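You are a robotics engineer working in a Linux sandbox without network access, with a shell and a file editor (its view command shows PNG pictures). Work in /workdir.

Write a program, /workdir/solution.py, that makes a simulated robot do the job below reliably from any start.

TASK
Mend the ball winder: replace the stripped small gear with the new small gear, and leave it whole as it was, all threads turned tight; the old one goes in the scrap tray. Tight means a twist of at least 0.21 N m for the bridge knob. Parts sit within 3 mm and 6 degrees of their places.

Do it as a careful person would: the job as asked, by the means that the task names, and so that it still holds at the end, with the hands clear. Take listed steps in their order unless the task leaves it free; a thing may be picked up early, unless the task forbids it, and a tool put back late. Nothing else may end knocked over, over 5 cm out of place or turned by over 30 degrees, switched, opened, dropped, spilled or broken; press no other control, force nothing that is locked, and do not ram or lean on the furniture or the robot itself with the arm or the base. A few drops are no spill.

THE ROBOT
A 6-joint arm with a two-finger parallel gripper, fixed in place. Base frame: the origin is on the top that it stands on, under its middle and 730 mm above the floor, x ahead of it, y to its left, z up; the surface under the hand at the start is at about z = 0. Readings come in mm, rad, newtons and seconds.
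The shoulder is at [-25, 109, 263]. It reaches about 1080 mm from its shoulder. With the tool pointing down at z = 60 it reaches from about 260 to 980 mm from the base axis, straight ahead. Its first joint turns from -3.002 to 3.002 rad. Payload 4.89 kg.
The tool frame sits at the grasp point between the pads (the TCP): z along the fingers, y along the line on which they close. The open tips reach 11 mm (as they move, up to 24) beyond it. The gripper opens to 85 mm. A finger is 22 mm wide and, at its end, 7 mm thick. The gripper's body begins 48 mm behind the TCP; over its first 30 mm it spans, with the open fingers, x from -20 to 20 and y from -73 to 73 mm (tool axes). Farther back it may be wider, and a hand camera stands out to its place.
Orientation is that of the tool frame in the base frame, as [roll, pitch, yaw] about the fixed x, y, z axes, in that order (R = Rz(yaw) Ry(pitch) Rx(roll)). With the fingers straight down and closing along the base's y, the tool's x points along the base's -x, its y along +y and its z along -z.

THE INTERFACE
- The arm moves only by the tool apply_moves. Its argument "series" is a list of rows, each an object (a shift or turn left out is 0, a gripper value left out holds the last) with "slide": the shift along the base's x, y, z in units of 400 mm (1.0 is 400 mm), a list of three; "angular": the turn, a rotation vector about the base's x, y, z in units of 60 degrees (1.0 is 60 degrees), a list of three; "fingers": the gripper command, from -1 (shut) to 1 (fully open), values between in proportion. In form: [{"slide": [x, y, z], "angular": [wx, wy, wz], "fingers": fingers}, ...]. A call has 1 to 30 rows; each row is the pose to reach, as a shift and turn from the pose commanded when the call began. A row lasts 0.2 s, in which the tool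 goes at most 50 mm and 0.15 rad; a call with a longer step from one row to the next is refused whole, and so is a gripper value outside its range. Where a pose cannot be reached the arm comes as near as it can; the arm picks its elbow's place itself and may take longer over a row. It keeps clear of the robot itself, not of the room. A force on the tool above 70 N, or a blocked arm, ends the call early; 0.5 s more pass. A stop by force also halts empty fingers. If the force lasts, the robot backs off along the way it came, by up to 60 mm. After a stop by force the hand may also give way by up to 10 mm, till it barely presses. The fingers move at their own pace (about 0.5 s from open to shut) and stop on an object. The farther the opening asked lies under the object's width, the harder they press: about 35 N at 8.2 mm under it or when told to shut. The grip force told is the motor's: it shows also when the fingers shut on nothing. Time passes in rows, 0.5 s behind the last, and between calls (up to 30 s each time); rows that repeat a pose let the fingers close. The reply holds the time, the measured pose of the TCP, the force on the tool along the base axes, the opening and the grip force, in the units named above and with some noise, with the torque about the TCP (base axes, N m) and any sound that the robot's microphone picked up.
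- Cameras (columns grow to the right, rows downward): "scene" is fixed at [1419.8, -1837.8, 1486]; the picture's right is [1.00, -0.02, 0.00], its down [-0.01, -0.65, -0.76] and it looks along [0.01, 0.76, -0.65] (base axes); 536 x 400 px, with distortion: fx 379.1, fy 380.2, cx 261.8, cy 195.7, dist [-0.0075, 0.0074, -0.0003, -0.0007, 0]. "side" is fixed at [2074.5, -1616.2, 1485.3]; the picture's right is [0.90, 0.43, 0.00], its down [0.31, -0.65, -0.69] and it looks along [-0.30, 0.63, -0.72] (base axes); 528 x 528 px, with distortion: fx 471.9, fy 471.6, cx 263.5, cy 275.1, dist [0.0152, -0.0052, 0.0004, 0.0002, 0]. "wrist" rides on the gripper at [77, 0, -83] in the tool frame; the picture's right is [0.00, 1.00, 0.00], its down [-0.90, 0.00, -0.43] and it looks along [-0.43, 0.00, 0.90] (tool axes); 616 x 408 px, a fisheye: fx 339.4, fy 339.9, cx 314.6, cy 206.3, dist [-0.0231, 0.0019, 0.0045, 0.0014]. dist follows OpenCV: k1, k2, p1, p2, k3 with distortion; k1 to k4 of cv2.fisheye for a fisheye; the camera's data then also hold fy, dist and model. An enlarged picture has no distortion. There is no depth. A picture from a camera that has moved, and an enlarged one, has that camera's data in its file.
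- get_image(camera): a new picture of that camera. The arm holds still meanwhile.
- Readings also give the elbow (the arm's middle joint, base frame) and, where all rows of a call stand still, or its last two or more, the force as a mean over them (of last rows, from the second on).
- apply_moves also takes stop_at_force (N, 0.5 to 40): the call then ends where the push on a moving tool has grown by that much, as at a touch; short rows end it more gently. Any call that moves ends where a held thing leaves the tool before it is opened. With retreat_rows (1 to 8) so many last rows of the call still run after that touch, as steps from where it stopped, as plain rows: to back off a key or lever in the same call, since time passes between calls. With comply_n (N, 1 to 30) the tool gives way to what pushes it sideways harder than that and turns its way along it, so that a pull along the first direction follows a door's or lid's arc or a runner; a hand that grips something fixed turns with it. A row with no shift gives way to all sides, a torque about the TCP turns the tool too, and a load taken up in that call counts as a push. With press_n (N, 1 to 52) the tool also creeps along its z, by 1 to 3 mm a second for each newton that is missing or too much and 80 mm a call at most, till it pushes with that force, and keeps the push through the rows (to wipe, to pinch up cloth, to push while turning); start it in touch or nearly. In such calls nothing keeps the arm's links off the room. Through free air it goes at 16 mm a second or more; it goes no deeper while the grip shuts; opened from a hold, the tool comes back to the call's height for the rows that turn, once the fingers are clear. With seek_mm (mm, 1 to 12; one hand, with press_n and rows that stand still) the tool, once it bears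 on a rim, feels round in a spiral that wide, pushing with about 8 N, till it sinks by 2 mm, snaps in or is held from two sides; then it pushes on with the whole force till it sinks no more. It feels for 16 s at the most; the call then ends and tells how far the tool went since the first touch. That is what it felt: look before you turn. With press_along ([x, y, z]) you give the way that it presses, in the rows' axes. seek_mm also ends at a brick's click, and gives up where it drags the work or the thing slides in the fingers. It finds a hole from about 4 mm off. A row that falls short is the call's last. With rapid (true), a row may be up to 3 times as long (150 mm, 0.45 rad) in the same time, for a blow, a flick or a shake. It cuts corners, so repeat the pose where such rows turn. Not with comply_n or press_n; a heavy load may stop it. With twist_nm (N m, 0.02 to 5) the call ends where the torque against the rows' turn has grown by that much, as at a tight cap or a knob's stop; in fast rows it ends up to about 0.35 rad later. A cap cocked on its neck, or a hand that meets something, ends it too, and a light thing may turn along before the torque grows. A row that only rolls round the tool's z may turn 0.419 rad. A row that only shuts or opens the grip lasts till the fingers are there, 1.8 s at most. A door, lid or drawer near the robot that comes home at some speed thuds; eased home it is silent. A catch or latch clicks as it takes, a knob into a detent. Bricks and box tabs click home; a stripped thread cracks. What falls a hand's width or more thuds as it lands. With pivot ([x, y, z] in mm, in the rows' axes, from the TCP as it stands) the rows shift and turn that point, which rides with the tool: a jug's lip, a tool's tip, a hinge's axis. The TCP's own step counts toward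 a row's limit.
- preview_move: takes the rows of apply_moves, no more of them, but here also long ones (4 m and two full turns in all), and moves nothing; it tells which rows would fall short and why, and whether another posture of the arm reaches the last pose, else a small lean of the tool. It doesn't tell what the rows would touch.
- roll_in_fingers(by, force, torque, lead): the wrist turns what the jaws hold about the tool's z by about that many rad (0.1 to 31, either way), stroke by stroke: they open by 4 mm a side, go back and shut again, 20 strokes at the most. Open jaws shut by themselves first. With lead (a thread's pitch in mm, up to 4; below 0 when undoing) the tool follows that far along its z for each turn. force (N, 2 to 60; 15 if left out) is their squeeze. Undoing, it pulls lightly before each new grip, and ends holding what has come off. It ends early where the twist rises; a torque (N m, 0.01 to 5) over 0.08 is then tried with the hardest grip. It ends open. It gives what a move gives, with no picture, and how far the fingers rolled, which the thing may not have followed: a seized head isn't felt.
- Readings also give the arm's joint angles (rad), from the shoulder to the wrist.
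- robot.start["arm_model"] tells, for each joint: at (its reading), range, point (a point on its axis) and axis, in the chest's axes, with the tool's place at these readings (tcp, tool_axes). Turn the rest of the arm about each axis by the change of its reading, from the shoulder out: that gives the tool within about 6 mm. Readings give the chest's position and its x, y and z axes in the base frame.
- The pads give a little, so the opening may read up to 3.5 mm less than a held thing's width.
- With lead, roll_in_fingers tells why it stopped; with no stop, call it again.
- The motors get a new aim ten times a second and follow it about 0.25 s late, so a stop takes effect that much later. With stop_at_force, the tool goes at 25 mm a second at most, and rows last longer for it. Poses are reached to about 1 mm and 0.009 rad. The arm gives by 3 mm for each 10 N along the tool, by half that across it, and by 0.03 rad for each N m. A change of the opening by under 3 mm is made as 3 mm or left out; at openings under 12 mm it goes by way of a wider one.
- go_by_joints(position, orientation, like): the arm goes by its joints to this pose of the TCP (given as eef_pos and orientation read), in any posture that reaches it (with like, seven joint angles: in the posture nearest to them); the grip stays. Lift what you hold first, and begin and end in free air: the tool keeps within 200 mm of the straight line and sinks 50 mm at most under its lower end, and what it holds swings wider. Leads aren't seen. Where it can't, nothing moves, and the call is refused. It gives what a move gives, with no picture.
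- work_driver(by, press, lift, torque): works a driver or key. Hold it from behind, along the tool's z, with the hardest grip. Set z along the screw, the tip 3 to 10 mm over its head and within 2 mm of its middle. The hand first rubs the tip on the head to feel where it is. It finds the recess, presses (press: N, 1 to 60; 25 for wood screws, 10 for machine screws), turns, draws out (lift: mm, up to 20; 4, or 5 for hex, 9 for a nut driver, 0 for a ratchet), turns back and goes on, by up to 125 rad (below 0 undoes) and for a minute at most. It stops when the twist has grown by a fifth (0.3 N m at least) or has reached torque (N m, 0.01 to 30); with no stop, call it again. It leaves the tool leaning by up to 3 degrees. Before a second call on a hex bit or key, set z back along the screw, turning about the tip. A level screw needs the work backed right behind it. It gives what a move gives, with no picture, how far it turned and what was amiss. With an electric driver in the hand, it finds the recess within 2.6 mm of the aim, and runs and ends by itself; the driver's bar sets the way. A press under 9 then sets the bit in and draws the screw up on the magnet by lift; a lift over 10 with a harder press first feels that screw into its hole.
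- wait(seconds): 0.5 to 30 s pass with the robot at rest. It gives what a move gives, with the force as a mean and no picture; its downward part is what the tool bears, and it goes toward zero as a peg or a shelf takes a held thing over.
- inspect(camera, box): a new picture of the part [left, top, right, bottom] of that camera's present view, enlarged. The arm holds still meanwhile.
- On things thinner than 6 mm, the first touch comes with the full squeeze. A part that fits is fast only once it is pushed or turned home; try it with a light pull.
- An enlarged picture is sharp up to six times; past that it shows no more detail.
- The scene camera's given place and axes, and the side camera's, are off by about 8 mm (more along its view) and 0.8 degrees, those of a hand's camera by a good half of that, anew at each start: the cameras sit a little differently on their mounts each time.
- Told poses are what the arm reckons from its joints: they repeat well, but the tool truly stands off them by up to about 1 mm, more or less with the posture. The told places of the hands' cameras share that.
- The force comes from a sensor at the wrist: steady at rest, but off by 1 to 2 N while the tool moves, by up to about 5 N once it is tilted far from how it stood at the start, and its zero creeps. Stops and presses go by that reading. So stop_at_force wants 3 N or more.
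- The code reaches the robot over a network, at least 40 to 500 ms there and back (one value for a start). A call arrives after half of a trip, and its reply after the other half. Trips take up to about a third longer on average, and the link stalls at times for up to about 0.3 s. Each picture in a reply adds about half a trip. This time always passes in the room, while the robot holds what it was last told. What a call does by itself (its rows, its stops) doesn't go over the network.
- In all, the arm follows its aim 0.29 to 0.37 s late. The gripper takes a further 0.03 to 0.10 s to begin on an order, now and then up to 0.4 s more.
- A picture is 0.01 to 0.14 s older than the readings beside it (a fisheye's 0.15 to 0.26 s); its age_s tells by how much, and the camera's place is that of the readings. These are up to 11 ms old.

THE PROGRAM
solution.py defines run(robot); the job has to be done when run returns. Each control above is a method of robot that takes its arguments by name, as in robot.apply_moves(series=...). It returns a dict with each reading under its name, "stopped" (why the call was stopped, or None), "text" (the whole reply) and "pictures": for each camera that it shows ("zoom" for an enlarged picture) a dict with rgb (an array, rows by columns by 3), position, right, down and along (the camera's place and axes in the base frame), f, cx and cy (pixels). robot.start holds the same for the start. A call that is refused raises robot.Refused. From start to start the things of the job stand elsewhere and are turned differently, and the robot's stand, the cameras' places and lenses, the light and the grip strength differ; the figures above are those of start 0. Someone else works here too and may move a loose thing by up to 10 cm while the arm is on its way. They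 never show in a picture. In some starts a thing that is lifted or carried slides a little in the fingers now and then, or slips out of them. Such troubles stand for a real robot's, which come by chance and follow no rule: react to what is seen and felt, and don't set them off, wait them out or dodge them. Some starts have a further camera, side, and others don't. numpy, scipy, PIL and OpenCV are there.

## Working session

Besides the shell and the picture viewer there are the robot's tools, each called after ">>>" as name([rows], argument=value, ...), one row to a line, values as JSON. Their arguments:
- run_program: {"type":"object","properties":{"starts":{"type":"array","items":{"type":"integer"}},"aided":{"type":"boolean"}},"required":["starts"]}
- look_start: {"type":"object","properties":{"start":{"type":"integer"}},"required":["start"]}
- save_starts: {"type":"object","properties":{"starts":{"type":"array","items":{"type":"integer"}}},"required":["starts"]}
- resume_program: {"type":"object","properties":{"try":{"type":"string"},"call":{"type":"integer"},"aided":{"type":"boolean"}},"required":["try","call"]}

Start 0 reads:
clock: 0.0
eef_pos: [400.5, 434.4, 351.2]
orientation: [3.141, 0.002, 3.138]
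ft_force: [0.0, 0.0, 0.0]
torque: [0.0, 0.0, 0.0]
width: 85.1
gripper_force: 0.0
joint angles: [0.661, 0.127, 0.0, 1.679, 1.806, 1.571, 0.665]
elbow: [97.8, 38.9, 685.0]
chest position: [0.1, 0.1, 263.1]
chest axes: [[1.0, -0.0002, 0.0], [0.0002, 1.0, 0.0], [0.0, 0.0, 1.0]]
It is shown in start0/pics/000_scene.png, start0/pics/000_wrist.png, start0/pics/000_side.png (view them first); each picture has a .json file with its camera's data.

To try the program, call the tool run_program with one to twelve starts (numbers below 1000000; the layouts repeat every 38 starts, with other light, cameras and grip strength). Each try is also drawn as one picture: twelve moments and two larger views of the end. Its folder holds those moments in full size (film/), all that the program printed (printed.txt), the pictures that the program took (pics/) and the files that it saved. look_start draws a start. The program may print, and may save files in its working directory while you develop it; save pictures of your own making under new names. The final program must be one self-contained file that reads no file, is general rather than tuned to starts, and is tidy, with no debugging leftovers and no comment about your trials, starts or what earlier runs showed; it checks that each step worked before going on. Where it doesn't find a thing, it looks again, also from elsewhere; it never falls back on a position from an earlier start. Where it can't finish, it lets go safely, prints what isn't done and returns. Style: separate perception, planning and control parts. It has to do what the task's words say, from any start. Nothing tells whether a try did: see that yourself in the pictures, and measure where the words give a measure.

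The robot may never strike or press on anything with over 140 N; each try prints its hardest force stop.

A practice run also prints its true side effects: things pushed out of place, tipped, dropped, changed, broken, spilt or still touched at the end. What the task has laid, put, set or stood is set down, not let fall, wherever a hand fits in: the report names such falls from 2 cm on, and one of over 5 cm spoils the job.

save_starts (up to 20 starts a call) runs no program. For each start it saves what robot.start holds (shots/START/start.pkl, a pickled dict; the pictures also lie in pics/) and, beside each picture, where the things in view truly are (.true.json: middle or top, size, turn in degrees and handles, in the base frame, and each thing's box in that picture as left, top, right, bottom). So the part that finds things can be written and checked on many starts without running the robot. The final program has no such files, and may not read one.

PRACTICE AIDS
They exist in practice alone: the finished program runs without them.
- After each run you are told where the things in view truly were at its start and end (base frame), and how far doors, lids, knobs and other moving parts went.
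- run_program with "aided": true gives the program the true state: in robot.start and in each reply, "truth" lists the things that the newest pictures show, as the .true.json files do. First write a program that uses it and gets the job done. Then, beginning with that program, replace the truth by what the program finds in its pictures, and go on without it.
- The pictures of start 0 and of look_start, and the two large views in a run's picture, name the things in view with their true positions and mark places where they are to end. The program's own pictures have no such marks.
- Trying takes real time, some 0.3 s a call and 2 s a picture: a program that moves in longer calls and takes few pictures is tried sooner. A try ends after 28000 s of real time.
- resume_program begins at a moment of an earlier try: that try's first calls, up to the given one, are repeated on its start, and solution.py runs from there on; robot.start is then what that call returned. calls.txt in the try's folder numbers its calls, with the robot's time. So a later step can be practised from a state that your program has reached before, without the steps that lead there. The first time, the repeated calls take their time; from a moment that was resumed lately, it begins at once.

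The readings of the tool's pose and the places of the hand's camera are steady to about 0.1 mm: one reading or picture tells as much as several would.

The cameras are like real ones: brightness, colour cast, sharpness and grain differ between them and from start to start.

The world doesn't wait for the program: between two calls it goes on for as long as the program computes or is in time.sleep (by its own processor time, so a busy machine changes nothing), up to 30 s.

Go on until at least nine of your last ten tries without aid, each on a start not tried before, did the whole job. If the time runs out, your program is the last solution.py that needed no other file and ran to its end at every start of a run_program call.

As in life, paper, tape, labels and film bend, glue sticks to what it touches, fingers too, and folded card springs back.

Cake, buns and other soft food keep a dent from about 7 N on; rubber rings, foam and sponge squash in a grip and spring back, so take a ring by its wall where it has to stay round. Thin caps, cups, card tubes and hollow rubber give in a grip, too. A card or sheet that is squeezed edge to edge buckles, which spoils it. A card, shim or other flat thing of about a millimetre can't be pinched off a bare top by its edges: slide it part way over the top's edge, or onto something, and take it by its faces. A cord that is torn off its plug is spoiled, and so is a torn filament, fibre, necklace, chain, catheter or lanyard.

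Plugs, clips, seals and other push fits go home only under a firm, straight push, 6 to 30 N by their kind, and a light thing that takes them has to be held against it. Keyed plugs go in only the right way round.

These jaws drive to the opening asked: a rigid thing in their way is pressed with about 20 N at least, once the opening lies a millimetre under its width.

```bash
cd /workdir; ls -laR . | head -50; for f in start0/pics/*.json; do echo $f; cat $f; echo; done; nproc; free -g; python3 -c "import cv2, scipy, numpy; print(cv2.__version__, scipy.__version__, numpy.__version__)"; pip list 2>/dev/null
```

```text
.:
total 16
drwxr-xr-x  4 agent agent 4096 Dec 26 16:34 .
drwxr-xr-x 22 root  root  4096 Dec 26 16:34 ..
drwxr-xr-x  2 agent agent 4096 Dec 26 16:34 pics
drwxr-xr-x  3 agent agent 4096 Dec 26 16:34 start0

./pics:
total 8
drwxr-xr-x 2 agent agent 4096 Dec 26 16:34 .
drwxr-xr-x 4 agent agent 4096 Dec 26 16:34 ..

./start0:
total 12
drwxr-xr-x 3 agent agent 4096 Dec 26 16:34 .
drwxr-xr-x 4 agent agent 4096 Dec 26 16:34 ..
drwxr-xr-x 2 agent agent 4096 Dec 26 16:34 pics

./start0/pics:
total 1200
drwxr-xr-x 2 agent agent   4096 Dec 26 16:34 .
drwxr-xr-x 3 agent agent   4096 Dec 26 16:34 ..
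-rw-r--r-- 1 agent agent    278 Jan  1  1970 000_scene.json
-rw-r--r-- 1 agent agent 329662 Jan  1  1970 000_scene.png
-rw-r--r-- 1 agent agent    276 Jan  1  1970 000_side.json
-rw-r--r-- 1 agent agent 497021 Jan  1  1970 000_side.png
-rw-r--r-- 1 agent agent    269 Jan  1  1970 000_wrist.json
-rw-r--r-- 1 agent agent 376298 Jan  1  1970 000_wrist.png
start0/pics/000_scene.json
{"position": [1419.8, -1837.8, 1486.0], "right": [0.9998, -0.018, 0.0], "down": [-0.0118, -0.6526, -0.7576], "along": [0.0137, 0.7574, -0.6528], "f": 379.1, "cx": 261.8, "cy": 195.7, "fy": 380.2, "dist": [-0.0075, 0.0074, -0.0003, -0.0007, 0], "model": "radial", "age_s": 0.096}
start0/pics/000_side.json
{"position": [2074.5, -1616.2, 1485.3], "right": [0.9033, 0.4291, 0.0], "down": [0.3086, -0.6497, -0.6947], "along": [-0.2981, 0.6275, -0.7193], "f": 471.9, "cx": 263.5, "cy": 275.1, "fy": 471.6, "dist": [0.0152, -0.0052, 0.0004, 0.0002, 0], "model": "radial", "age_s": 0.101}
start0/pics/000_wrist.json
{"position": [323.4, 434.8, 434.2], "right": [0.0043, 1.0, -0.001], "down": [0.9032, -0.0035, 0.4292], "along": [0.4292, -0.0027, -0.9032], "f": 339.4, "cx": 314.6, "cy": 206.3, "fy": 339.9, "dist": [-0.0231, 0.0019, 0.0045, 0.0014], "model": "fisheye", "age_s": 0.184}
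2
               total        used        free      shared  buff/cache   available
Mem:               3           0           3           0           0           3
Swap:              0           0           0
4.12.0 1.16.1 2.3.5
```

View /workdir/start0/pics/000_scene.png

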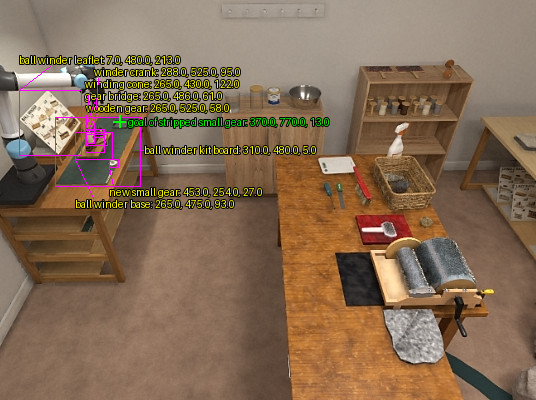

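View /workdir/start0/pics/000_wrist.png

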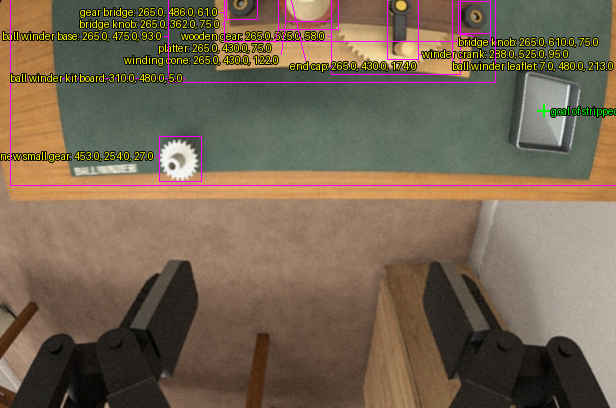

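View /workdir/start0/pics/000_side.png

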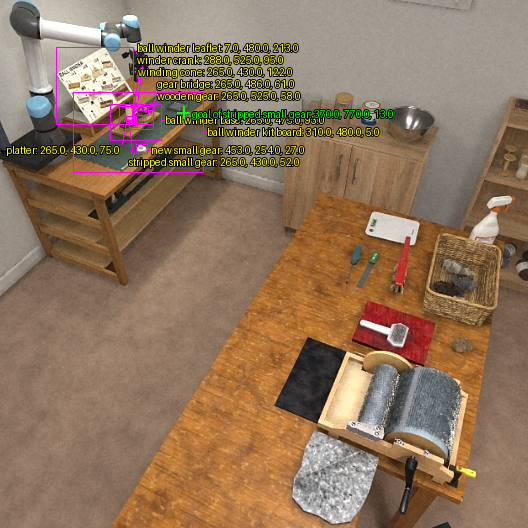

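>>> save_starts(starts=[0,1,2,3,4,5,6,7,8,9,10,11,12,13,14,15,16,17,18,19])

```text
shots/0: start.pkl, pics/000_scene.true.json, pics/000_wrist.true.json, pics/000_side.true.json
shots/1: start.pkl, pics/000_scene.true.json, pics/000_wrist.true.json, pics/000_side.true.json
shots/2: start.pkl, pics/000_scene.true.json, pics/000_wrist.true.json, pics/000_side.true.json
shots/3: start.pkl, pics/000_scene.true.json, pics/000_wrist.true.json, pics/000_side.true.json
shots/4: start.pkl, pics/000_scene.true.json, pics/000_wrist.true.json, pics/000_side.true.json
shots/5: start.pkl, pics/000_scene.true.json, pics/000_wrist.true.json, pics/000_side.true.json
shots/6: start.pkl, pics/000_scene.true.json, pics/000_wrist.true.json, pics/000_side.true.json
shots/7: start.pkl, pics/000_scene.true.json, pics/000_wrist.true.json, pics/000_side.true.json
shots/8: start.pkl, pics/000_scene.true.json, pics/000_wrist.true.json, pics/000_side.true.json
shots/9: start.pkl, pics/000_scene.true.json, pics/000_wrist.true.json, pics/000_side.true.json
shots/10: start.pkl, pics/000_scene.true.json, pics/000_wrist.true.json, pics/000_side.true.json
shots/11: start.pkl, pics/000_scene.true.json, pics/000_wrist.true.json, pics/000_side.true.json
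shots/12: start.pkl, pics/000_scene.true.json, pics/000_wrist.true.json, pics/000_side.true.json
shots/13: start.pkl, pics/000_scene.true.json, pics/000_wrist.true.json, pics/000_side.true.json
shots/14: start.pkl, pics/000_scene.true.json, pics/000_wrist.true.json, pics/000_side.true.json
shots/15: start.pkl, pics/000_scene.true.json, pics/000_wrist.true.json, pics/000_side.true.json
shots/16: start.pkl, pics/000_scene.true.json, pics/000_wrist.true.json, pics/000_side.true.json
shots/17: start.pkl, pics/000_scene.true.json, pics/000_wrist.true.json, pics/000_side.true.json
shots/18: start.pkl, pics/000_scene.true.json, pics/000_wrist.true.json, pics/000_side.true.json
shots/19: start.pkl, pics/000_scene.true.json, pics/000_wrist.true.json, pics/000_side.true.json
```

```bash
cd /workdir; ls shots/0 shots/0/pics; for c in scene wrist side; do echo $c; cat shots/0/pics/000_$c.true.json; echo; done; python3 -c "
import pickle
d=pickle.load(open('shots/0/start.pkl','rb'))
for k,v in d.items():
    if k!='pictures': print(k, v)
for k,v in d['pictures'].items():
    print(k,{a:(b if a!='rgb' else b.shape) for a,b in v.items()})
"
```

```text
shots/0:
pics
start.pkl

shots/0/pics:
000_scene.json
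000_scene.png
000_scene.true.json
000_side.json
000_side.png
000_side.true.json
000_wrist.json
000_wrist.png
000_wrist.true.json
scene
{"time_s": 0.0, "things": [{"name": "wooden gear", "centre": [265.0, 525.0, 58.0], "size": [135.0, 135.0, 47.0], "yaw": 90.0, "tilt": 0, "foot_top_z": [34.0, 81.0], "box": [86, 134, 107, 145]}, {"name": "new small gear", "centre": [453.0, 254.0, 27.0], "size": [53.0, 53.0, 36.0], "yaw": -142.0, "tilt": 0, "foot_top_z": [9.0, 45.0], "box": [109, 159, 118, 167]}, {"name": "gear bridge", "centre": [265.0, 486.0, 61.0], "size": [280.0, 44.0, 10.0], "yaw": 90.0, "tilt": 0, "foot_top_z": [56.0, 66.0], "box": [85, 129, 104, 152]}, {"name": "platter", "centre": [265.0, 430.0, 75.0], "size": [58.0, 58.0, 10.0], "yaw": 90.0, "tilt": 0, "foot_top_z": [70.0, 80.0]}, {"name": "winding cone", "centre": [265.0, 430.0, 122.0], "size": [44.0, 42.0, 84.0], "yaw": 90.0, "tilt": 0, "foot_top_z": [80.0, 164.0], "box": [85, 130, 94, 143]}, {"name": "bridge knob", "centre": [265.0, 362.0, 75.0], "size": [28.0, 28.0, 18.0], "yaw": 90.0, "tilt": 0, "foot_top_z": [66.0, 84.0]}, {"name": "bridge knob", "centre": [265.0, 610.0, 75.0], "size": [28.0, 28.0, 18.0], "yaw": 90.0, "tilt": 0, "foot_top_z": [66.0, 84.0]}, {"name": "winder crank", "centre": [288.0, 525.0, 95.0], "size": [22.0, 67.0, 49.0], "yaw": 90.0, "tilt": 0, "foot_top_z": [70.0, 119.0], "box": [94, 129, 103, 137]}, {"name": "end cap", "centre": [265.0, 430.0, 174.0], "size": [22.0, 22.0, 16.0], "yaw": 90.0, "tilt": 0, "foot_top_z": [166.0, 182.0]}, {"name": "stripped small gear", "centre": [265.0, 430.0, 52.0], "size": [53.0, 53.0, 36.0], "yaw": 90.0, "tilt": 0, "foot_top_z": [34.0, 70.0]}, {"name": "winder scrap", "top": [370.0, 770.0, 13.0], "size": [104.0, 104.0], "yaw": 90.0}, {"name": "ball winder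 base", "centre": [265.0, 475.0, 93.0], "size": [310.0, 144.0, 167.0], "yaw": 90.0, "tilt": 0, "foot_top_z": [9.0, 176.0], "box": [75, 132, 112, 159]}, {"name": "ball winder kit board", "centre": [310.0, 480.0, 5.0], "size": [880.0, 330.0, 9.0], "yaw": 90.0, "tilt": 0, "foot_top_z": [0.0, 9.0], "box": [55, 117, 140, 186]}, {"name": "ball winder leaflet", "centre": [7.0, 480.0, 213.0], "size": [420.0, 193.0, 265.0], "yaw": 90.0, "tilt": 0, "foot_top_z": [80.0, 345.0], "box": [19, 90, 81, 155]}]}
wrist
{"time_s": 0.0, "things": [{"name": "wooden gear", "centre": [265.0, 525.0, 58.0], "size": [135.0, 135.0, 47.0], "yaw": 90.0, "tilt": 0, "foot_top_z": [34.0, 81.0], "box": [331, -51, 460, 74]}, {"name": "new small gear", "centre": [453.0, 254.0, 27.0], "size": [53.0, 53.0, 36.0], "yaw": -142.0, "tilt": 0, "foot_top_z": [9.0, 45.0], "box": [159, 136, 201, 181]}, {"name": "gear bridge", "centre": [265.0, 486.0, 61.0], "size": [280.0, 44.0, 10.0], "yaw": 90.0, "tilt": 0, "foot_top_z": [56.0, 66.0], "box": [224, -12, 490, 41]}, {"name": "platter", "centre": [265.0, 430.0, 75.0], "size": [58.0, 58.0, 10.0], "yaw": 90.0, "tilt": 0, "foot_top_z": [70.0, 80.0], "box": [278, -19, 338, 29]}, {"name": "winding cone", "centre": [265.0, 430.0, 122.0], "size": [44.0, 42.0, 84.0], "yaw": 90.0, "tilt": 0, "foot_top_z": [80.0, 164.0], "box": [285, -31, 331, 21]}, {"name": "bridge knob", "centre": [265.0, 362.0, 75.0], "size": [28.0, 28.0, 18.0], "yaw": 90.0, "tilt": 0, "foot_top_z": [66.0, 84.0], "box": [226, -10, 257, 19]}, {"name": "bridge knob", "centre": [265.0, 610.0, 75.0], "size": [28.0, 28.0, 18.0], "yaw": 90.0, "tilt": 0, "foot_top_z": [66.0, 84.0], "box": [458, 1, 490, 33]}, {"name": "winder crank", "centre": [288.0, 525.0, 95.0], "size": [22.0, 67.0, 49.0], "yaw": 90.0, "tilt": 0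, "foot_top_z": [70.0, 119.0], "box": [387, -5, 418, 59]}, {"name": "end cap", "centre": [265.0, 430.0, 174.0], "size": [22.0, 22.0, 16.0], "yaw": 90.0, "tilt": 0, "foot_top_z": [166.0, 182.0], "box": [290, -33, 321, -4]}, {"name": "stripped small gear", "centre": [265.0, 430.0, 52.0], "size": [53.0, 53.0, 36.0], "yaw": 90.0, "tilt": 0, "foot_top_z": [34.0, 70.0]}, {"name": "winder scrap", "top": [370.0, 770.0, 13.0], "size": [104.0, 104.0], "yaw": 90.0}, {"name": "ball winder base", "centre": [265.0, 475.0, 93.0], "size": [310.0, 144.0, 167.0], "yaw": 90.0, "tilt": 0, "foot_top_z": [9.0, 176.0], "box": [168, -58, 495, 82]}, {"name": "ball winder kit board", "centre": [310.0, 480.0, 5.0], "size": [880.0, 330.0, 9.0], "yaw": 90.0, "tilt": 0, "foot_top_z": [0.0, 9.0], "box": [10, -24, 649, 185]}, {"name": "ball winder leaflet", "centre": [7.0, 480.0, 213.0], "size": [420.0, 193.0, 265.0], "yaw": 90.0, "tilt": 0, "foot_top_z": [80.0, 345.0], "box": [121, -150, 584, -67]}]}
side
{"time_s": 0.0, "things": [{"name": "wooden gear", "centre": [265.0, 525.0, 58.0], "size": [135.0, 135.0, 47.0], "yaw": 90.0, "tilt": 0, "foot_top_z": [34.0, 81.0], "box": [132, 110, 153, 124]}, {"name": "new small gear", "centre": [453.0, 254.0, 27.0], "size": [53.0, 53.0, 36.0], "yaw": -142.0, "tilt": 0, "foot_top_z": [9.0, 45.0], "box": [136, 144, 147, 153]}, {"name": "gear bridge", "centre": [265.0, 486.0, 61.0], "size": [280.0, 44.0, 10.0], "yaw": 90.0, "tilt": 0, "foot_top_z": [56.0, 66.0], "box": [119, 106, 153, 129]}, {"name": "platter", "centre": [265.0, 430.0, 75.0], "size": [58.0, 58.0, 10.0], "yaw": 90.0, "tilt": 0, "foot_top_z": [70.0, 80.0], "box": [126, 116, 136, 122]}, {"name": "winding cone", "centre": [265.0, 430.0, 122.0], "size": [44.0, 42.0, 84.0], "yaw": 90.0, "tilt": 0, "foot_top_z":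 [80.0, 164.0], "box": [125, 104, 134, 120]}, {"name": "bridge knob", "centre": [265.0, 362.0, 75.0], "size": [28.0, 28.0, 18.0], "yaw": 90.0, "tilt": 0, "foot_top_z": [66.0, 84.0]}, {"name": "bridge knob", "centre": [265.0, 610.0, 75.0], "size": [28.0, 28.0, 18.0], "yaw": 90.0, "tilt": 0, "foot_top_z": [66.0, 84.0]}, {"name": "winder crank", "centre": [288.0, 525.0, 95.0], "size": [22.0, 67.0, 49.0], "yaw": 90.0, "tilt": 0, "foot_top_z": [70.0, 119.0], "box": [137, 106, 148, 115]}, {"name": "end cap", "centre": [265.0, 430.0, 174.0], "size": [22.0, 22.0, 16.0], "yaw": 90.0, "tilt": 0, "foot_top_z": [166.0, 182.0]}, {"name": "stripped small gear", "centre": [265.0, 430.0, 52.0], "size": [53.0, 53.0, 36.0], "yaw": 90.0, "tilt": 0, "foot_top_z": [34.0, 70.0], "box": [129, 121, 137, 127]}, {"name": "winder scrap", "top": [370.0, 770.0, 13.0], "size": [104.0, 104.0], "yaw": 90.0}, {"name": "ball winder base", "centre": [265.0, 475.0, 93.0], "size": [310.0, 144.0, 167.0], "yaw": 90.0, "tilt": 0, "foot_top_z": [9.0, 176.0], "box": [110, 104, 161, 140]}, {"name": "ball winder kit board", "centre": [310.0, 480.0, 5.0], "size": [880.0, 330.0, 9.0], "yaw": 90.0, "tilt": 0, "foot_top_z": [0.0, 9.0], "box": [73, 92, 203, 172]}, {"name": "ball winder leaflet", "centre": [7.0, 480.0, 213.0], "size": [420.0, 193.0, 265.0], "yaw": 90.0, "tilt": 0, "foot_top_z": [80.0, 345.0], "box": [56, 47, 133, 124]}]}
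stopped None
text clock: 0.0
eef_pos: [400.5, 434.4, 351.2]
orientation: [3.141, 0.002, 3.138]
ft_force: [0.0, 0.0, 0.0]
torque: [0.0, 0.0, 0.0]
width: 85.1
gripper_force: 0.0
joint angles: [0.661, 0.127, 0.0, 1.679, 1.806, 1.571, 0.665]
elbow: [97.8, 38.9, 685.0]
chest position: [0.1, 0.1, 263.1]
chest axes: [[1.0, -0.0002, 0.0], [0.0002, 1.0, 0.0], [0.0, 0.0, 1.0]]
clock 0.0
eef_pos [400.5, 434.4, 351.2]
orientation [3.141, 0.002, 3.138]
ft_force [0.0, 0.0, 0.0]
torque [0.0, 0.0, 0.0]
width 85.1
gripper_force 0.0
joint angles [0.661, 0.127, 0.0, 1.679, 1.806, 1.571, 0.665]
elbow [97.8, 38.9, 685.0]
chest position [0.1, 0.1, 263.1]
chest axes [[1.0, -0.0002, 0.0], [0.0002, 1.0, 0.0], [0.0, 0.0, 1.0]]
arm_model {'at': [0.66148, 0.12776, 0.0, 1.67831, 1.80659, 1.57149, 0.66514], 'range': [[-2.96706, 2.96706], [-1.65806, 1.95477], [0.0, 0.0], [0.03491, 2.86234], [-1.15192, 4.76475], [-2.96706, 2.96706], [-3.05433, 3.05433]], 'point': [[60.0, 0.0, 0.0], [-24.8, 108.9, 0.0], [-24.8, 108.9, 0.0], [98.4, 38.8, 421.6], [399.2, 272.9, 330.2], [321.2, 373.2, 330.2], [400.2, 434.6, 230.3]], 'axis': [[0.0, 0.0, 1.0], [-0.6143, 0.7891, 0.0], [0.0, 0.0, 0.0], [-0.6143, 0.7891, 0.0], [0.6143, -0.7891, 0.0], [-0.7891, -0.6143, -0.0005], [0.0009, -0.0003, -1.0]], 'slides': [False, False, False, False, False, False, False], 'tcp': [400.3, 434.5, 88.2], 'tool_axes': [[-1.0, 0.0036, -0.0009], [0.0036, 1.0, -0.0003], [0.0009, -0.0003, -1.0]]}
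scene {'position': array([ 1419.8, -1837.8,  1486. ]), 'right': array([ 0.9998, -0.018 ,  0.    ]), 'down': array([-0.0118, -0.6526, -0.7576]), 'along': array([ 0.0137,  0.7574, -0.6528]), 'f': 379.1, 'cx': 261.8, 'cy': 195.7, 'fy': 380.2, 'dist': array([-0.0075,  0.0074, -0.0003, -0.0007,  0.    ]), 'model': 'radial', 'age_s': 0.096, 'rgb': (400, 536, 3)}
wrist {'position': array([323.4, 434.8, 434.2]), 'right': array([ 0.0043,  1.    , -0.001 ]), 'down': array([ 0.9032, -0.0035,  0.4292]), 'along': array([ 0.4292, -0.0027, -0.9032]), 'f': 339.4, 'cx': 314.6, 'cy': 206.3, 'fy': 339.9, 'dist': array([-0.0231,  0.0019,  0.0045,  0.0014]), 'model': 'fisheye', 'age_s': 0.184, 'rgb': (408, 616, 3)}
side {'position': array([ 2074.5, -1616.2,  1485.3]), 'right': array([0.9033, 0.4291, 0.    ]), 'down': array([ 0.3086, -0.6497, -0.6947]), 'along': array([-0.2981,  0.6275, -0.7193]), 'f': 471.9, 'cx': 263.5, 'cy': 275.1, 'fy': 471.6, 'dist': array([ 0.0152, -0.0052,  0.0004,  0.0002,  0.    ]), 'model': 'radial', 'age_s': 0.101, 'rgb': (528, 528, 3)}
```

>>> save_starts(starts=[20,21,22,23,24,25,26,27,28,29,30,31,32,33,34,35,36,37])

```text
shots/20: start.pkl, pics/000_scene.true.json, pics/000_wrist.true.json, pics/000_side.true.json
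shots/21: start.pkl, pics/000_scene.true.json, pics/000_wrist.true.json, pics/000_side.true.json
shots/22: start.pkl, pics/000_scene.true.json, pics/000_wrist.true.json, pics/000_side.true.json
shots/23: start.pkl, pics/000_scene.true.json, pics/000_wrist.true.json, pics/000_side.true.json
shots/24: start.pkl, pics/000_scene.true.json, pics/000_wrist.true.json, pics/000_side.true.json
shots/25: start.pkl, pics/000_scene.true.json, pics/000_wrist.true.json, pics/000_side.true.json
shots/26: start.pkl, pics/000_scene.true.json, pics/000_wrist.true.json, pics/000_side.true.json
shots/27: start.pkl, pics/000_scene.true.json, pics/000_wrist.true.json, pics/000_side.true.json
shots/28: start.pkl, pics/000_scene.true.json, pics/000_wrist.true.json, pics/000_side.true.json
shots/29: start.pkl, pics/000_scene.true.json, pics/000_wrist.true.json, pics/000_side.true.json
shots/30: start.pkl, pics/000_scene.true.json, pics/000_wrist.true.json, pics/000_side.true.json
shots/31: start.pkl, pics/000_scene.true.json, pics/000_wrist.true.json, pics/000_side.true.json
shots/32: start.pkl, pics/000_scene.true.json, pics/000_wrist.true.json, pics/000_side.true.json
shots/33: start.pkl, pics/000_scene.true.json, pics/000_wrist.true.json, pics/000_side.true.json
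shots/34: start.pkl, pics/000_scene.true.json, pics/000_wrist.true.json, pics/000_side.true.json
shots/35: start.pkl, pics/000_scene.true.json, pics/000_wrist.true.json, pics/000_side.true.json
shots/36: start.pkl, pics/000_scene.true.json, pics/000_wrist.true.json, pics/000_side.true.json
shots/37: start.pkl, pics/000_scene.true.json, pics/000_wrist.true.json, pics/000_side.true.json
```

```bash
cd /workdir; cat > /tmp/a.py <<'E'
import pickle, json, glob, numpy as np
for s in range(38):
    d=pickle.load(open(f'shots/{s}/start.pkl','rb'))
    T={}
    for f in glob.glob(f'shots/{s}/pics/*.true.json'):
        for t in json.load(open(f))['things']:
            T[(t['name'],tuple(t.get('centre',t.get('top'))))]=t
    print('==',s,d['eef_pos'],d['orientation'],list(d['pictures']), d['pictures']['wrist']['rgb'].shape, d['pictures']['wrist']['f'], d['joint angles'])
    if s<6:
      for k in sorted(T):
        t=T[k]; print('   ',t['name'],k[1],t['size'],t['yaw'],t.get('foot_top_z'))
E
python3 /tmp/a.py
python3 - <<'E'
from PIL import Image
import glob
W=Image.new('RGB',(4*480,5*330))
for s in range(20):
    im=Image.open(f'/workdir/shots/{s}/pics/000_wrist.png'); im.thumbnail((480,330)); W.paste(im,((s%4)*480,(s//4)*330))
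W.save('/tmp/w.png')
E
```

```text
== 0 [400.5, 434.4, 351.2] [3.141, 0.002, 3.138] ['scene', 'wrist', 'side'] (408, 616, 3) 339.4 [0.661, 0.127, 0.0, 1.679, 1.806, 1.571, 0.665]
    ball winder base (265.0, 475.0, 93.0) [310.0, 144.0, 167.0] 90.0 [9.0, 176.0]
    ball winder kit board (310.0, 480.0, 5.0) [880.0, 330.0, 9.0] 90.0 [0.0, 9.0]
    ball winder leaflet (7.0, 480.0, 213.0) [420.0, 193.0, 265.0] 90.0 [80.0, 345.0]
    bridge knob (265.0, 362.0, 75.0) [28.0, 28.0, 18.0] 90.0 [66.0, 84.0]
    bridge knob (265.0, 610.0, 75.0) [28.0, 28.0, 18.0] 90.0 [66.0, 84.0]
    end cap (265.0, 430.0, 174.0) [22.0, 22.0, 16.0] 90.0 [166.0, 182.0]
    gear bridge (265.0, 486.0, 61.0) [280.0, 44.0, 10.0] 90.0 [56.0, 66.0]
    new small gear (453.0, 254.0, 27.0) [53.0, 53.0, 36.0] -142.0 [9.0, 45.0]
    platter (265.0, 430.0, 75.0) [58.0, 58.0, 10.0] 90.0 [70.0, 80.0]
    stripped small gear (265.0, 430.0, 52.0) [53.0, 53.0, 36.0] 90.0 [34.0, 70.0]
    winder crank (288.0, 525.0, 95.0) [22.0, 67.0, 49.0] 90.0 [70.0, 119.0]
    winder scrap (370.0, 770.0, 13.0) [104.0, 104.0] 90.0 None
    winding cone (265.0, 430.0, 122.0) [44.0, 42.0, 84.0] 90.0 [80.0, 164.0]
    wooden gear (265.0, 525.0, 58.0) [135.0, 135.0, 47.0] 90.0 [34.0, 81.0]
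== 1 [-11.2, 519.3, 344.0] [-3.142, 0.0, 3.141] ['scene', 'wrist', 'side'] (408, 616, 3) 339.4 [1.449, 0.066, 0.0, 1.766, 1.831, 1.571, 1.449]
    ball winder base (265.0, 475.0, 93.0) [310.0, 144.0, 167.0] 90.0 [9.0, 176.0]
    ball winder leaflet (7.0, 480.0, 213.0) [420.0, 193.0, 265.0] 90.0 [80.0, 345.0]
    bridge knob (265.0, 362.0, 75.0) [28.0, 28.0, 18.0] 90.0 [66.0, 84.0]
    bridge knob (265.0, 610.0, 75.0) [28.0, 28.0, 18.0] 90.0 [66.0, 84.0]
    end cap (265.0, 430.0, 174.0) [22.0, 22.0, 16.0] 90.0 [166.0, 182.0]
    gear bridge (265.0, 486.0, 61.0) [280.0, 44.0, 10.0] 90.0 [56.0, 66.0]
    new small gear (435.0, 164.0, 27.0) [53.0, 53.0, 36.0] -21.0 [9.0, 45.0]
    platter (265.0, 430.0, 75.0) [58.0, 58.0, 10.0] 90.0 [70.0, 80.0]
    stripped small gear (265.0, 430.0, 52.0) [53.0, 53.0, 36.0] 90.0 [34.0, 70.0]
    winder crank (288.0, 525.0, 95.0) [22.0, 67.0, 49.0] 90.0 [70.0, 119.0]
    winder scrap (292.0, 706.0, 13.0) [104.0, 104.0] 94.0 None
    winding cone (265.0, 430.0, 122.0) [44.0, 42.0, 84.0] 90.0 [80.0, 164.0]
    wooden gear (265.0, 525.0, 58.0) [135.0, 135.0, 47.0] 90.0 [34.0, 81.0]
== 2 [-144.2, 359.8, 368.9] [3.142, 0.0, -3.141] ['scene', 'wrist', 'side'] (408, 616, 3) 339.4 [1.758, -0.225, 0.0, 1.967, 1.742, 1.571, 1.758]
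    ball winder leaflet (-43.0, 530.0, 213.0) [420.0, 193.0, 265.0] 90.0 [80.0, 345.0]
    bridge knob (215.0, 412.0, 75.0) [28.0, 28.0, 18.0] 90.0 [66.0, 84.0]
    end cap (215.0, 480.0, 174.0) [22.0, 22.0, 16.0] 90.0 [166.0, 182.0]
    gear bridge (215.0, 536.0, 61.0) [280.0, 44.0, 10.0] 90.0 [56.0, 66.0]
    new small gear (384.0, 296.0, 27.0) [53.0, 53.0, 36.0] -14.0 [9.0, 45.0]
    platter (215.0, 480.0, 75.0) [58.0, 58.0, 10.0] 90.0 [70.0, 80.0]
    stripped small gear (215.0, 480.0, 52.0) [53.0, 53.0, 36.0] 90.0 [34.0, 70.0]
    winder crank (238.0, 575.0, 95.0) [22.0, 67.0, 49.0] 90.0 [70.0, 119.0]
    winding cone (215.0, 480.0, 122.0) [44.0, 42.0, 84.0] 90.0 [80.0, 164.0]
    wooden gear (215.0, 575.0, 58.0) [135.0, 135.0, 47.0] 90.0 [34.0, 81.0]
== 3 [25.5, 559.7, 444.5] [-3.138, 0.001, 3.14] ['scene', 'wrist', 'side'] (408, 616, 3) 339.4 [1.393, 0.126, 0.0, 1.44, 1.562, 1.574, 1.395]
    ball winder leaflet (3.0, 480.0, 213.0) [420.0, 193.0, 265.0] 90.0 [80.0, 345.0]
    bridge knob (265.0, 362.0, 75.0) [28.0, 28.0, 18.0] 90.0 [66.0, 84.0]
    bridge knob (265.0, 610.0, 75.0) [28.0, 28.0, 18.0] 90.0 [66.0, 84.0]
    end cap (265.0, 430.0, 174.0) [22.0, 22.0, 16.0] 90.0 [166.0, 182.0]
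    gear bridge (265.0, 486.0, 61.0) [280.0, 44.0, 10.0] 90.0 [56.0, 66.0]
    new small gear (301.0, 223.0, 27.0) [53.0, 53.0, 36.0] 84.0 [9.0, 45.0]
    platter (265.0, 430.0, 75.0) [58.0, 58.0, 10.0] 90.0 [70.0, 80.0]
    stripped small gear (265.0, 430.0, 52.0) [53.0, 53.0, 36.0] 90.0 [34.0, 70.0]
    winder crank (288.0, 525.0, 95.0) [22.0, 67.0, 49.0] 90.0 [70.0, 119.0]
    winder scrap (370.0, 770.0, 13.0) [104.0, 104.0] 90.0 None
    winding cone (265.0, 430.0, 122.0) [44.0, 42.0, 84.0] 90.0 [80.0, 164.0]
    wooden gear (265.0, 525.0, 58.0) [135.0, 135.0, 47.0] 90.0 [34.0, 81.0]
== 4 [-87.1, 378.0, 396.9] [3.141, 0.002, 3.142] ['scene', 'wrist', 'side'] (408, 616, 3) 339.4 [1.606, -0.257, 0.0, 1.918, 1.662, 1.573, 1.606]
    ball winder leaflet (7.0, 480.0, 213.0) [420.0, 193.0, 265.0] 90.0 [80.0, 345.0]
    bridge knob (265.0, 362.0, 75.0) [28.0, 28.0, 18.0] 90.0 [66.0, 84.0]
    end cap (265.0, 430.0, 174.0) [22.0, 22.0, 16.0] 90.0 [166.0, 182.0]
    gear bridge (265.0, 486.0, 61.0) [280.0, 44.0, 10.0] 90.0 [56.0, 66.0]
    new small gear (316.0, 166.0, 27.0) [53.0, 53.0, 36.0] -80.0 [9.0, 45.0]
    platter (265.0, 430.0, 75.0) [58.0, 58.0, 10.0] 90.0 [70.0, 80.0]
    stripped small gear (265.0, 430.0, 52.0) [53.0, 53.0, 36.0] 90.0 [34.0, 70.0]
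    winder crank (288.0, 525.0, 95.0) [22.0, 67.0, 49.0] 90.0 [70.0, 119.0]
    winder scrap (370.0, 770.0, 13.0) [104.0, 104.0] 90.0 None
    winding cone (265.0, 430.0, 122.0) [44.0, 42.0, 84.0] 90.0 [80.0, 164.0]
    wooden gear (265.0, 525.0, 58.0) [135.0, 135.0, 47.0] 90.0 [34.0, 81.0]
== 5 [-66.7, 556.5, 412.0] [-3.141, 0.0, -3.142] ['scene', 'wrist', 'side'] (408, 616, 3) 339.4 [1.559, 0.152, 0.0, 1.494, 1.646, 1.571, 1.559]
    ball winder leaflet (5.0, 529.0, 213.0) [420.0, 193.0, 265.0] 89.0 [80.0, 345.0]
    bridge knob (265.0, 412.0, 75.0) [28.0, 28.0, 18.0] 90.0 [66.0, 84.0]
    bridge knob (265.0, 660.0, 75.0) [28.0, 28.0, 18.0] 90.0 [66.0, 84.0]
    end cap (265.0, 480.0, 174.0) [22.0, 22.0, 16.0] 90.0 [166.0, 182.0]
    gear bridge (265.0, 536.0, 61.0) [280.0, 44.0, 10.0] 90.0 [56.0, 66.0]
    new small gear (442.0, 335.0, 27.0) [53.0, 53.0, 36.0] 58.0 [9.0, 45.0]
    platter (265.0, 480.0, 75.0) [58.0, 58.0, 10.0] 90.0 [70.0, 80.0]
    stripped small gear (265.0, 480.0, 52.0) [53.0, 53.0, 36.0] 90.0 [34.0, 70.0]
    winder crank (288.0, 575.0, 95.0) [22.0, 67.0, 49.0] 90.0 [70.0, 119.0]
    winder scrap (370.0, 820.0, 13.0) [104.0, 104.0] 90.0 None
    winding cone (265.0, 480.0, 122.0) [44.0, 42.0, 84.0] 90.0 [80.0, 164.0]
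    wooden gear (265.0, 575.0, 58.0) [135.0, 135.0, 47.0] 90.0 [34.0, 81.0]
== 6 [-86.8, 466.3, 405.9] [-3.14, 0.0, 3.141] ['scene', 'wrist', 'side'] (408, 616, 3) 339.4 [1.597, -0.047, 0.0, 1.719, 1.672, 1.571, 1.597]
== 7 [403.7, 494.8, 387.1] [-3.141, 0.0, 3.142] ['scene', 'wrist', 'side'] (408, 616, 3) 339.4 [0.74, 0.234, 0.0, 1.459, 1.691, 1.571, 0.738]
== 8 [298.7, 363.4, 397.5] [-3.141, -0.002, 3.142] ['scene', 'wrist', 'side'] (408, 616, 3) 339.4 [0.675, -0.18, 0.0, 1.857, 1.676, 1.571, 0.675]
== 9 [274.4, 411.9, 415.5] [3.142, -0.002, 3.139] ['scene', 'wrist', 'side'] (408, 616, 3) 339.4 [0.798, -0.108, 0.0, 1.751, 1.641, 1.571, 0.799]
== 10 [385.4, 274.4, 390.9] [3.141, -0.002, -3.141] ['scene', 'wrist', 'side'] (408, 616, 3) 339.4 [0.38, -0.201, 0.0, 1.89, 1.688, 1.571, 0.38]
== 11 [310.5, 389.3, 375.1] [3.141, -0.001, -3.142] ['scene', 'wrist', 'side'] (408, 616, 3) 339.4 [0.705, -0.099, 0.0, 1.847, 1.745, 1.571, 0.705]
== 12 [148.1, 494.8, 340.7] [3.141, 0.0, -3.141] ['scene', 'wrist', 'side'] (408, 616, 3) 339.4 [1.126, 0.016, 0.0, 1.826, 1.843, 1.571, 1.126]
== 13 [366.3, 359.0, 341.8] [3.142, 0.002, -3.14] ['scene', 'wrist', 'side'] (408, 616, 3) 339.4 [0.576, -0.061, 0.0, 1.899, 1.84, 1.571, 0.576]
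== 14 [223.8, 449.9, 414.3] [3.14, 0.0, 3.14] ['scene', 'wrist', 'side'] (408, 616, 3) 339.4 [0.939, -0.073, 0.0, 1.723, 1.651, 1.571, 0.939]
== 15 [156.7, 578.9, 401.1] [3.141, 0.0, -3.141] ['scene', 'wrist', 'side'] (408, 616, 3) 339.4 [1.175, 0.192, 0.0, 1.473, 1.665, 1.571, 1.176]
== 16 [394.2, 241.5, 415.0] [3.141, 0.0, -3.141] ['scene', 'wrist', 'side'] (408, 616, 3) 339.4 [0.295, -0.241, 0.0, 1.861, 1.618, 1.571, 0.295]
== 17 [89.4, 474.9, 418.3] [-3.142, 0.0, 3.141] ['scene', 'wrist', 'side'] (408, 616, 3) 339.4 [1.223, -0.082, 0.0, 1.719, 1.639, 1.571, 1.223]
== 18 [-0.9, 468.7, 444.4] [3.141, 0.0, 3.14] ['scene', 'wrist', 'side'] (408, 616, 3) 339.4 [1.414, -0.091, 0.0, 1.662, 1.569, 1.571, 1.414]
== 19 [370.1, 489.2, 353.7] [3.141, 0.0, 3.14] ['scene', 'wrist', 'side'] (408, 616, 3) 339.4 [0.773, 0.19, 0.0, 1.597, 1.787, 1.571, 0.773]
== 20 [391.4, 383.8, 342.5] [3.139, 0.0, -3.141] ['scene', 'wrist', 'side'] (408, 616, 3) 339.4 [0.592, 0.024, 0.0, 1.813, 1.84, 1.571, 0.592]
== 21 [382.9, 486.0, 360.0] [3.141, -0.002, -3.142] ['scene', 'wrist', 'side'] (408, 616, 3) 339.4 [0.752, 0.199, 0.0, 1.571, 1.77, 1.571, 0.752]
== 22 [239.4, 560.6, 415.2] [3.141, 0.0, -3.142] ['scene', 'wrist', 'side'] (408, 616, 3) 339.4 [1.031, 0.194, 0.0, 1.435, 1.628, 1.571, 1.031]
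== 23 [113.8, 628.4, 364.6] [3.141, 0.0, 3.14] ['scene', 'wrist', 'side'] (408, 616, 3) 339.4 [1.271, 0.309, 0.0, 1.419, 1.728, 1.571, 1.272]
== 24 [-26.8, 559.3, 390.3] [-3.14, 0.0, 3.142] ['scene', 'wrist', 'side'] (408, 616, 3) 339.4 [1.485, 0.147, 0.0, 1.555, 1.7, 1.571, 1.485]
== 25 [400.2, 456.1, 391.2] [-3.141, 0.0, -3.141] ['scene', 'wrist', 'side'] (408, 616, 3) 339.4 [0.693, 0.152, 0.0, 1.546, 1.698, 1.571, 0.691]
== 26 [-41.2, 612.7, 375.8] [-3.142, 0.0, 3.142] ['scene', 'wrist', 'side'] (408, 616, 3) 339.4 [1.518, 0.281, 0.0, 1.426, 1.709, 1.571, 1.518]
== 27 [333.4, 451.4, 378.4] [3.141, 0.0, -3.141] ['scene', 'wrist', 'side'] (408, 616, 3) 339.4 [0.77, 0.058, 0.0, 1.686, 1.742, 1.571, 0.77]
== 28 [-86.2, 554.0, 399.5] [3.14, 0.0, 3.142] ['scene', 'wrist', 'side'] (408, 616, 3) 339.4 [1.593, 0.159, 0.0, 1.518, 1.677, 1.571, 1.593]
== 29 [397.3, 395.6, 430.8] [-3.141, -0.001, 3.142] ['scene', 'wrist', 'side'] (408, 616, 3) 339.4 [0.604, 0.026, 0.0, 1.583, 1.607, 1.571, 0.604]
== 30 [65.3, 481.5, 412.8] [3.14, -0.001, 3.14] ['scene', 'wrist', 'side'] (408, 616, 3) 339.4 [1.278, -0.068, 0.0, 1.721, 1.656, 1.571, 1.279]
== 31 [134.9, 575.1, 361.2] [-3.142, 0.0, 3.14] ['scene', 'wrist', 'side'] (408, 616, 3) 339.4 [1.208, 0.188, 0.0, 1.58, 1.77, 1.571, 1.21]
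== 32 [5.0, 560.7, 420.7] [-3.142, 0.0, -3.141] ['scene', 'wrist', 'side'] (408, 616, 3) 339.4 [1.429, 0.131, 0.0, 1.494, 1.625, 1.571, 1.429]
== 33 [355.2, 445.9, 409.1] [-3.141, -0.002, 3.141] ['scene', 'wrist', 'side'] (408, 616, 3) 339.4 [0.733, 0.065, 0.0, 1.597, 1.662, 1.571, 0.733]
== 34 [619.9, 182.7, 371.4] [3.141, 0.002, -3.14] ['scene', 'wrist', 'side'] (408, 616, 3) 339.4 [0.086, 0.208, 0.0, 1.531, 1.74, 1.571, 0.084]
== 35 [426.8, 434.7, 382.9] [3.141, 0.0, 3.142] ['scene', 'wrist', 'side'] (408, 616, 3) 339.4 [0.632, 0.154, 0.0, 1.566, 1.719, 1.571, 0.632]
== 36 [-22.2, 643.4, 351.0] [-3.142, 0.0, 3.14] ['scene', 'wrist', 'side'] (408, 616, 3) 339.4 [1.491, 0.358, 0.0, 1.388, 1.745, 1.571, 1.492]
== 37 [161.4, 534.0, 409.5] [-3.141, 0.0, 3.14] ['scene', 'wrist', 'side'] (408, 616, 3) 339.4 [1.134, 0.086, 0.0, 1.574, 1.66, 1.571, 1.134]
```

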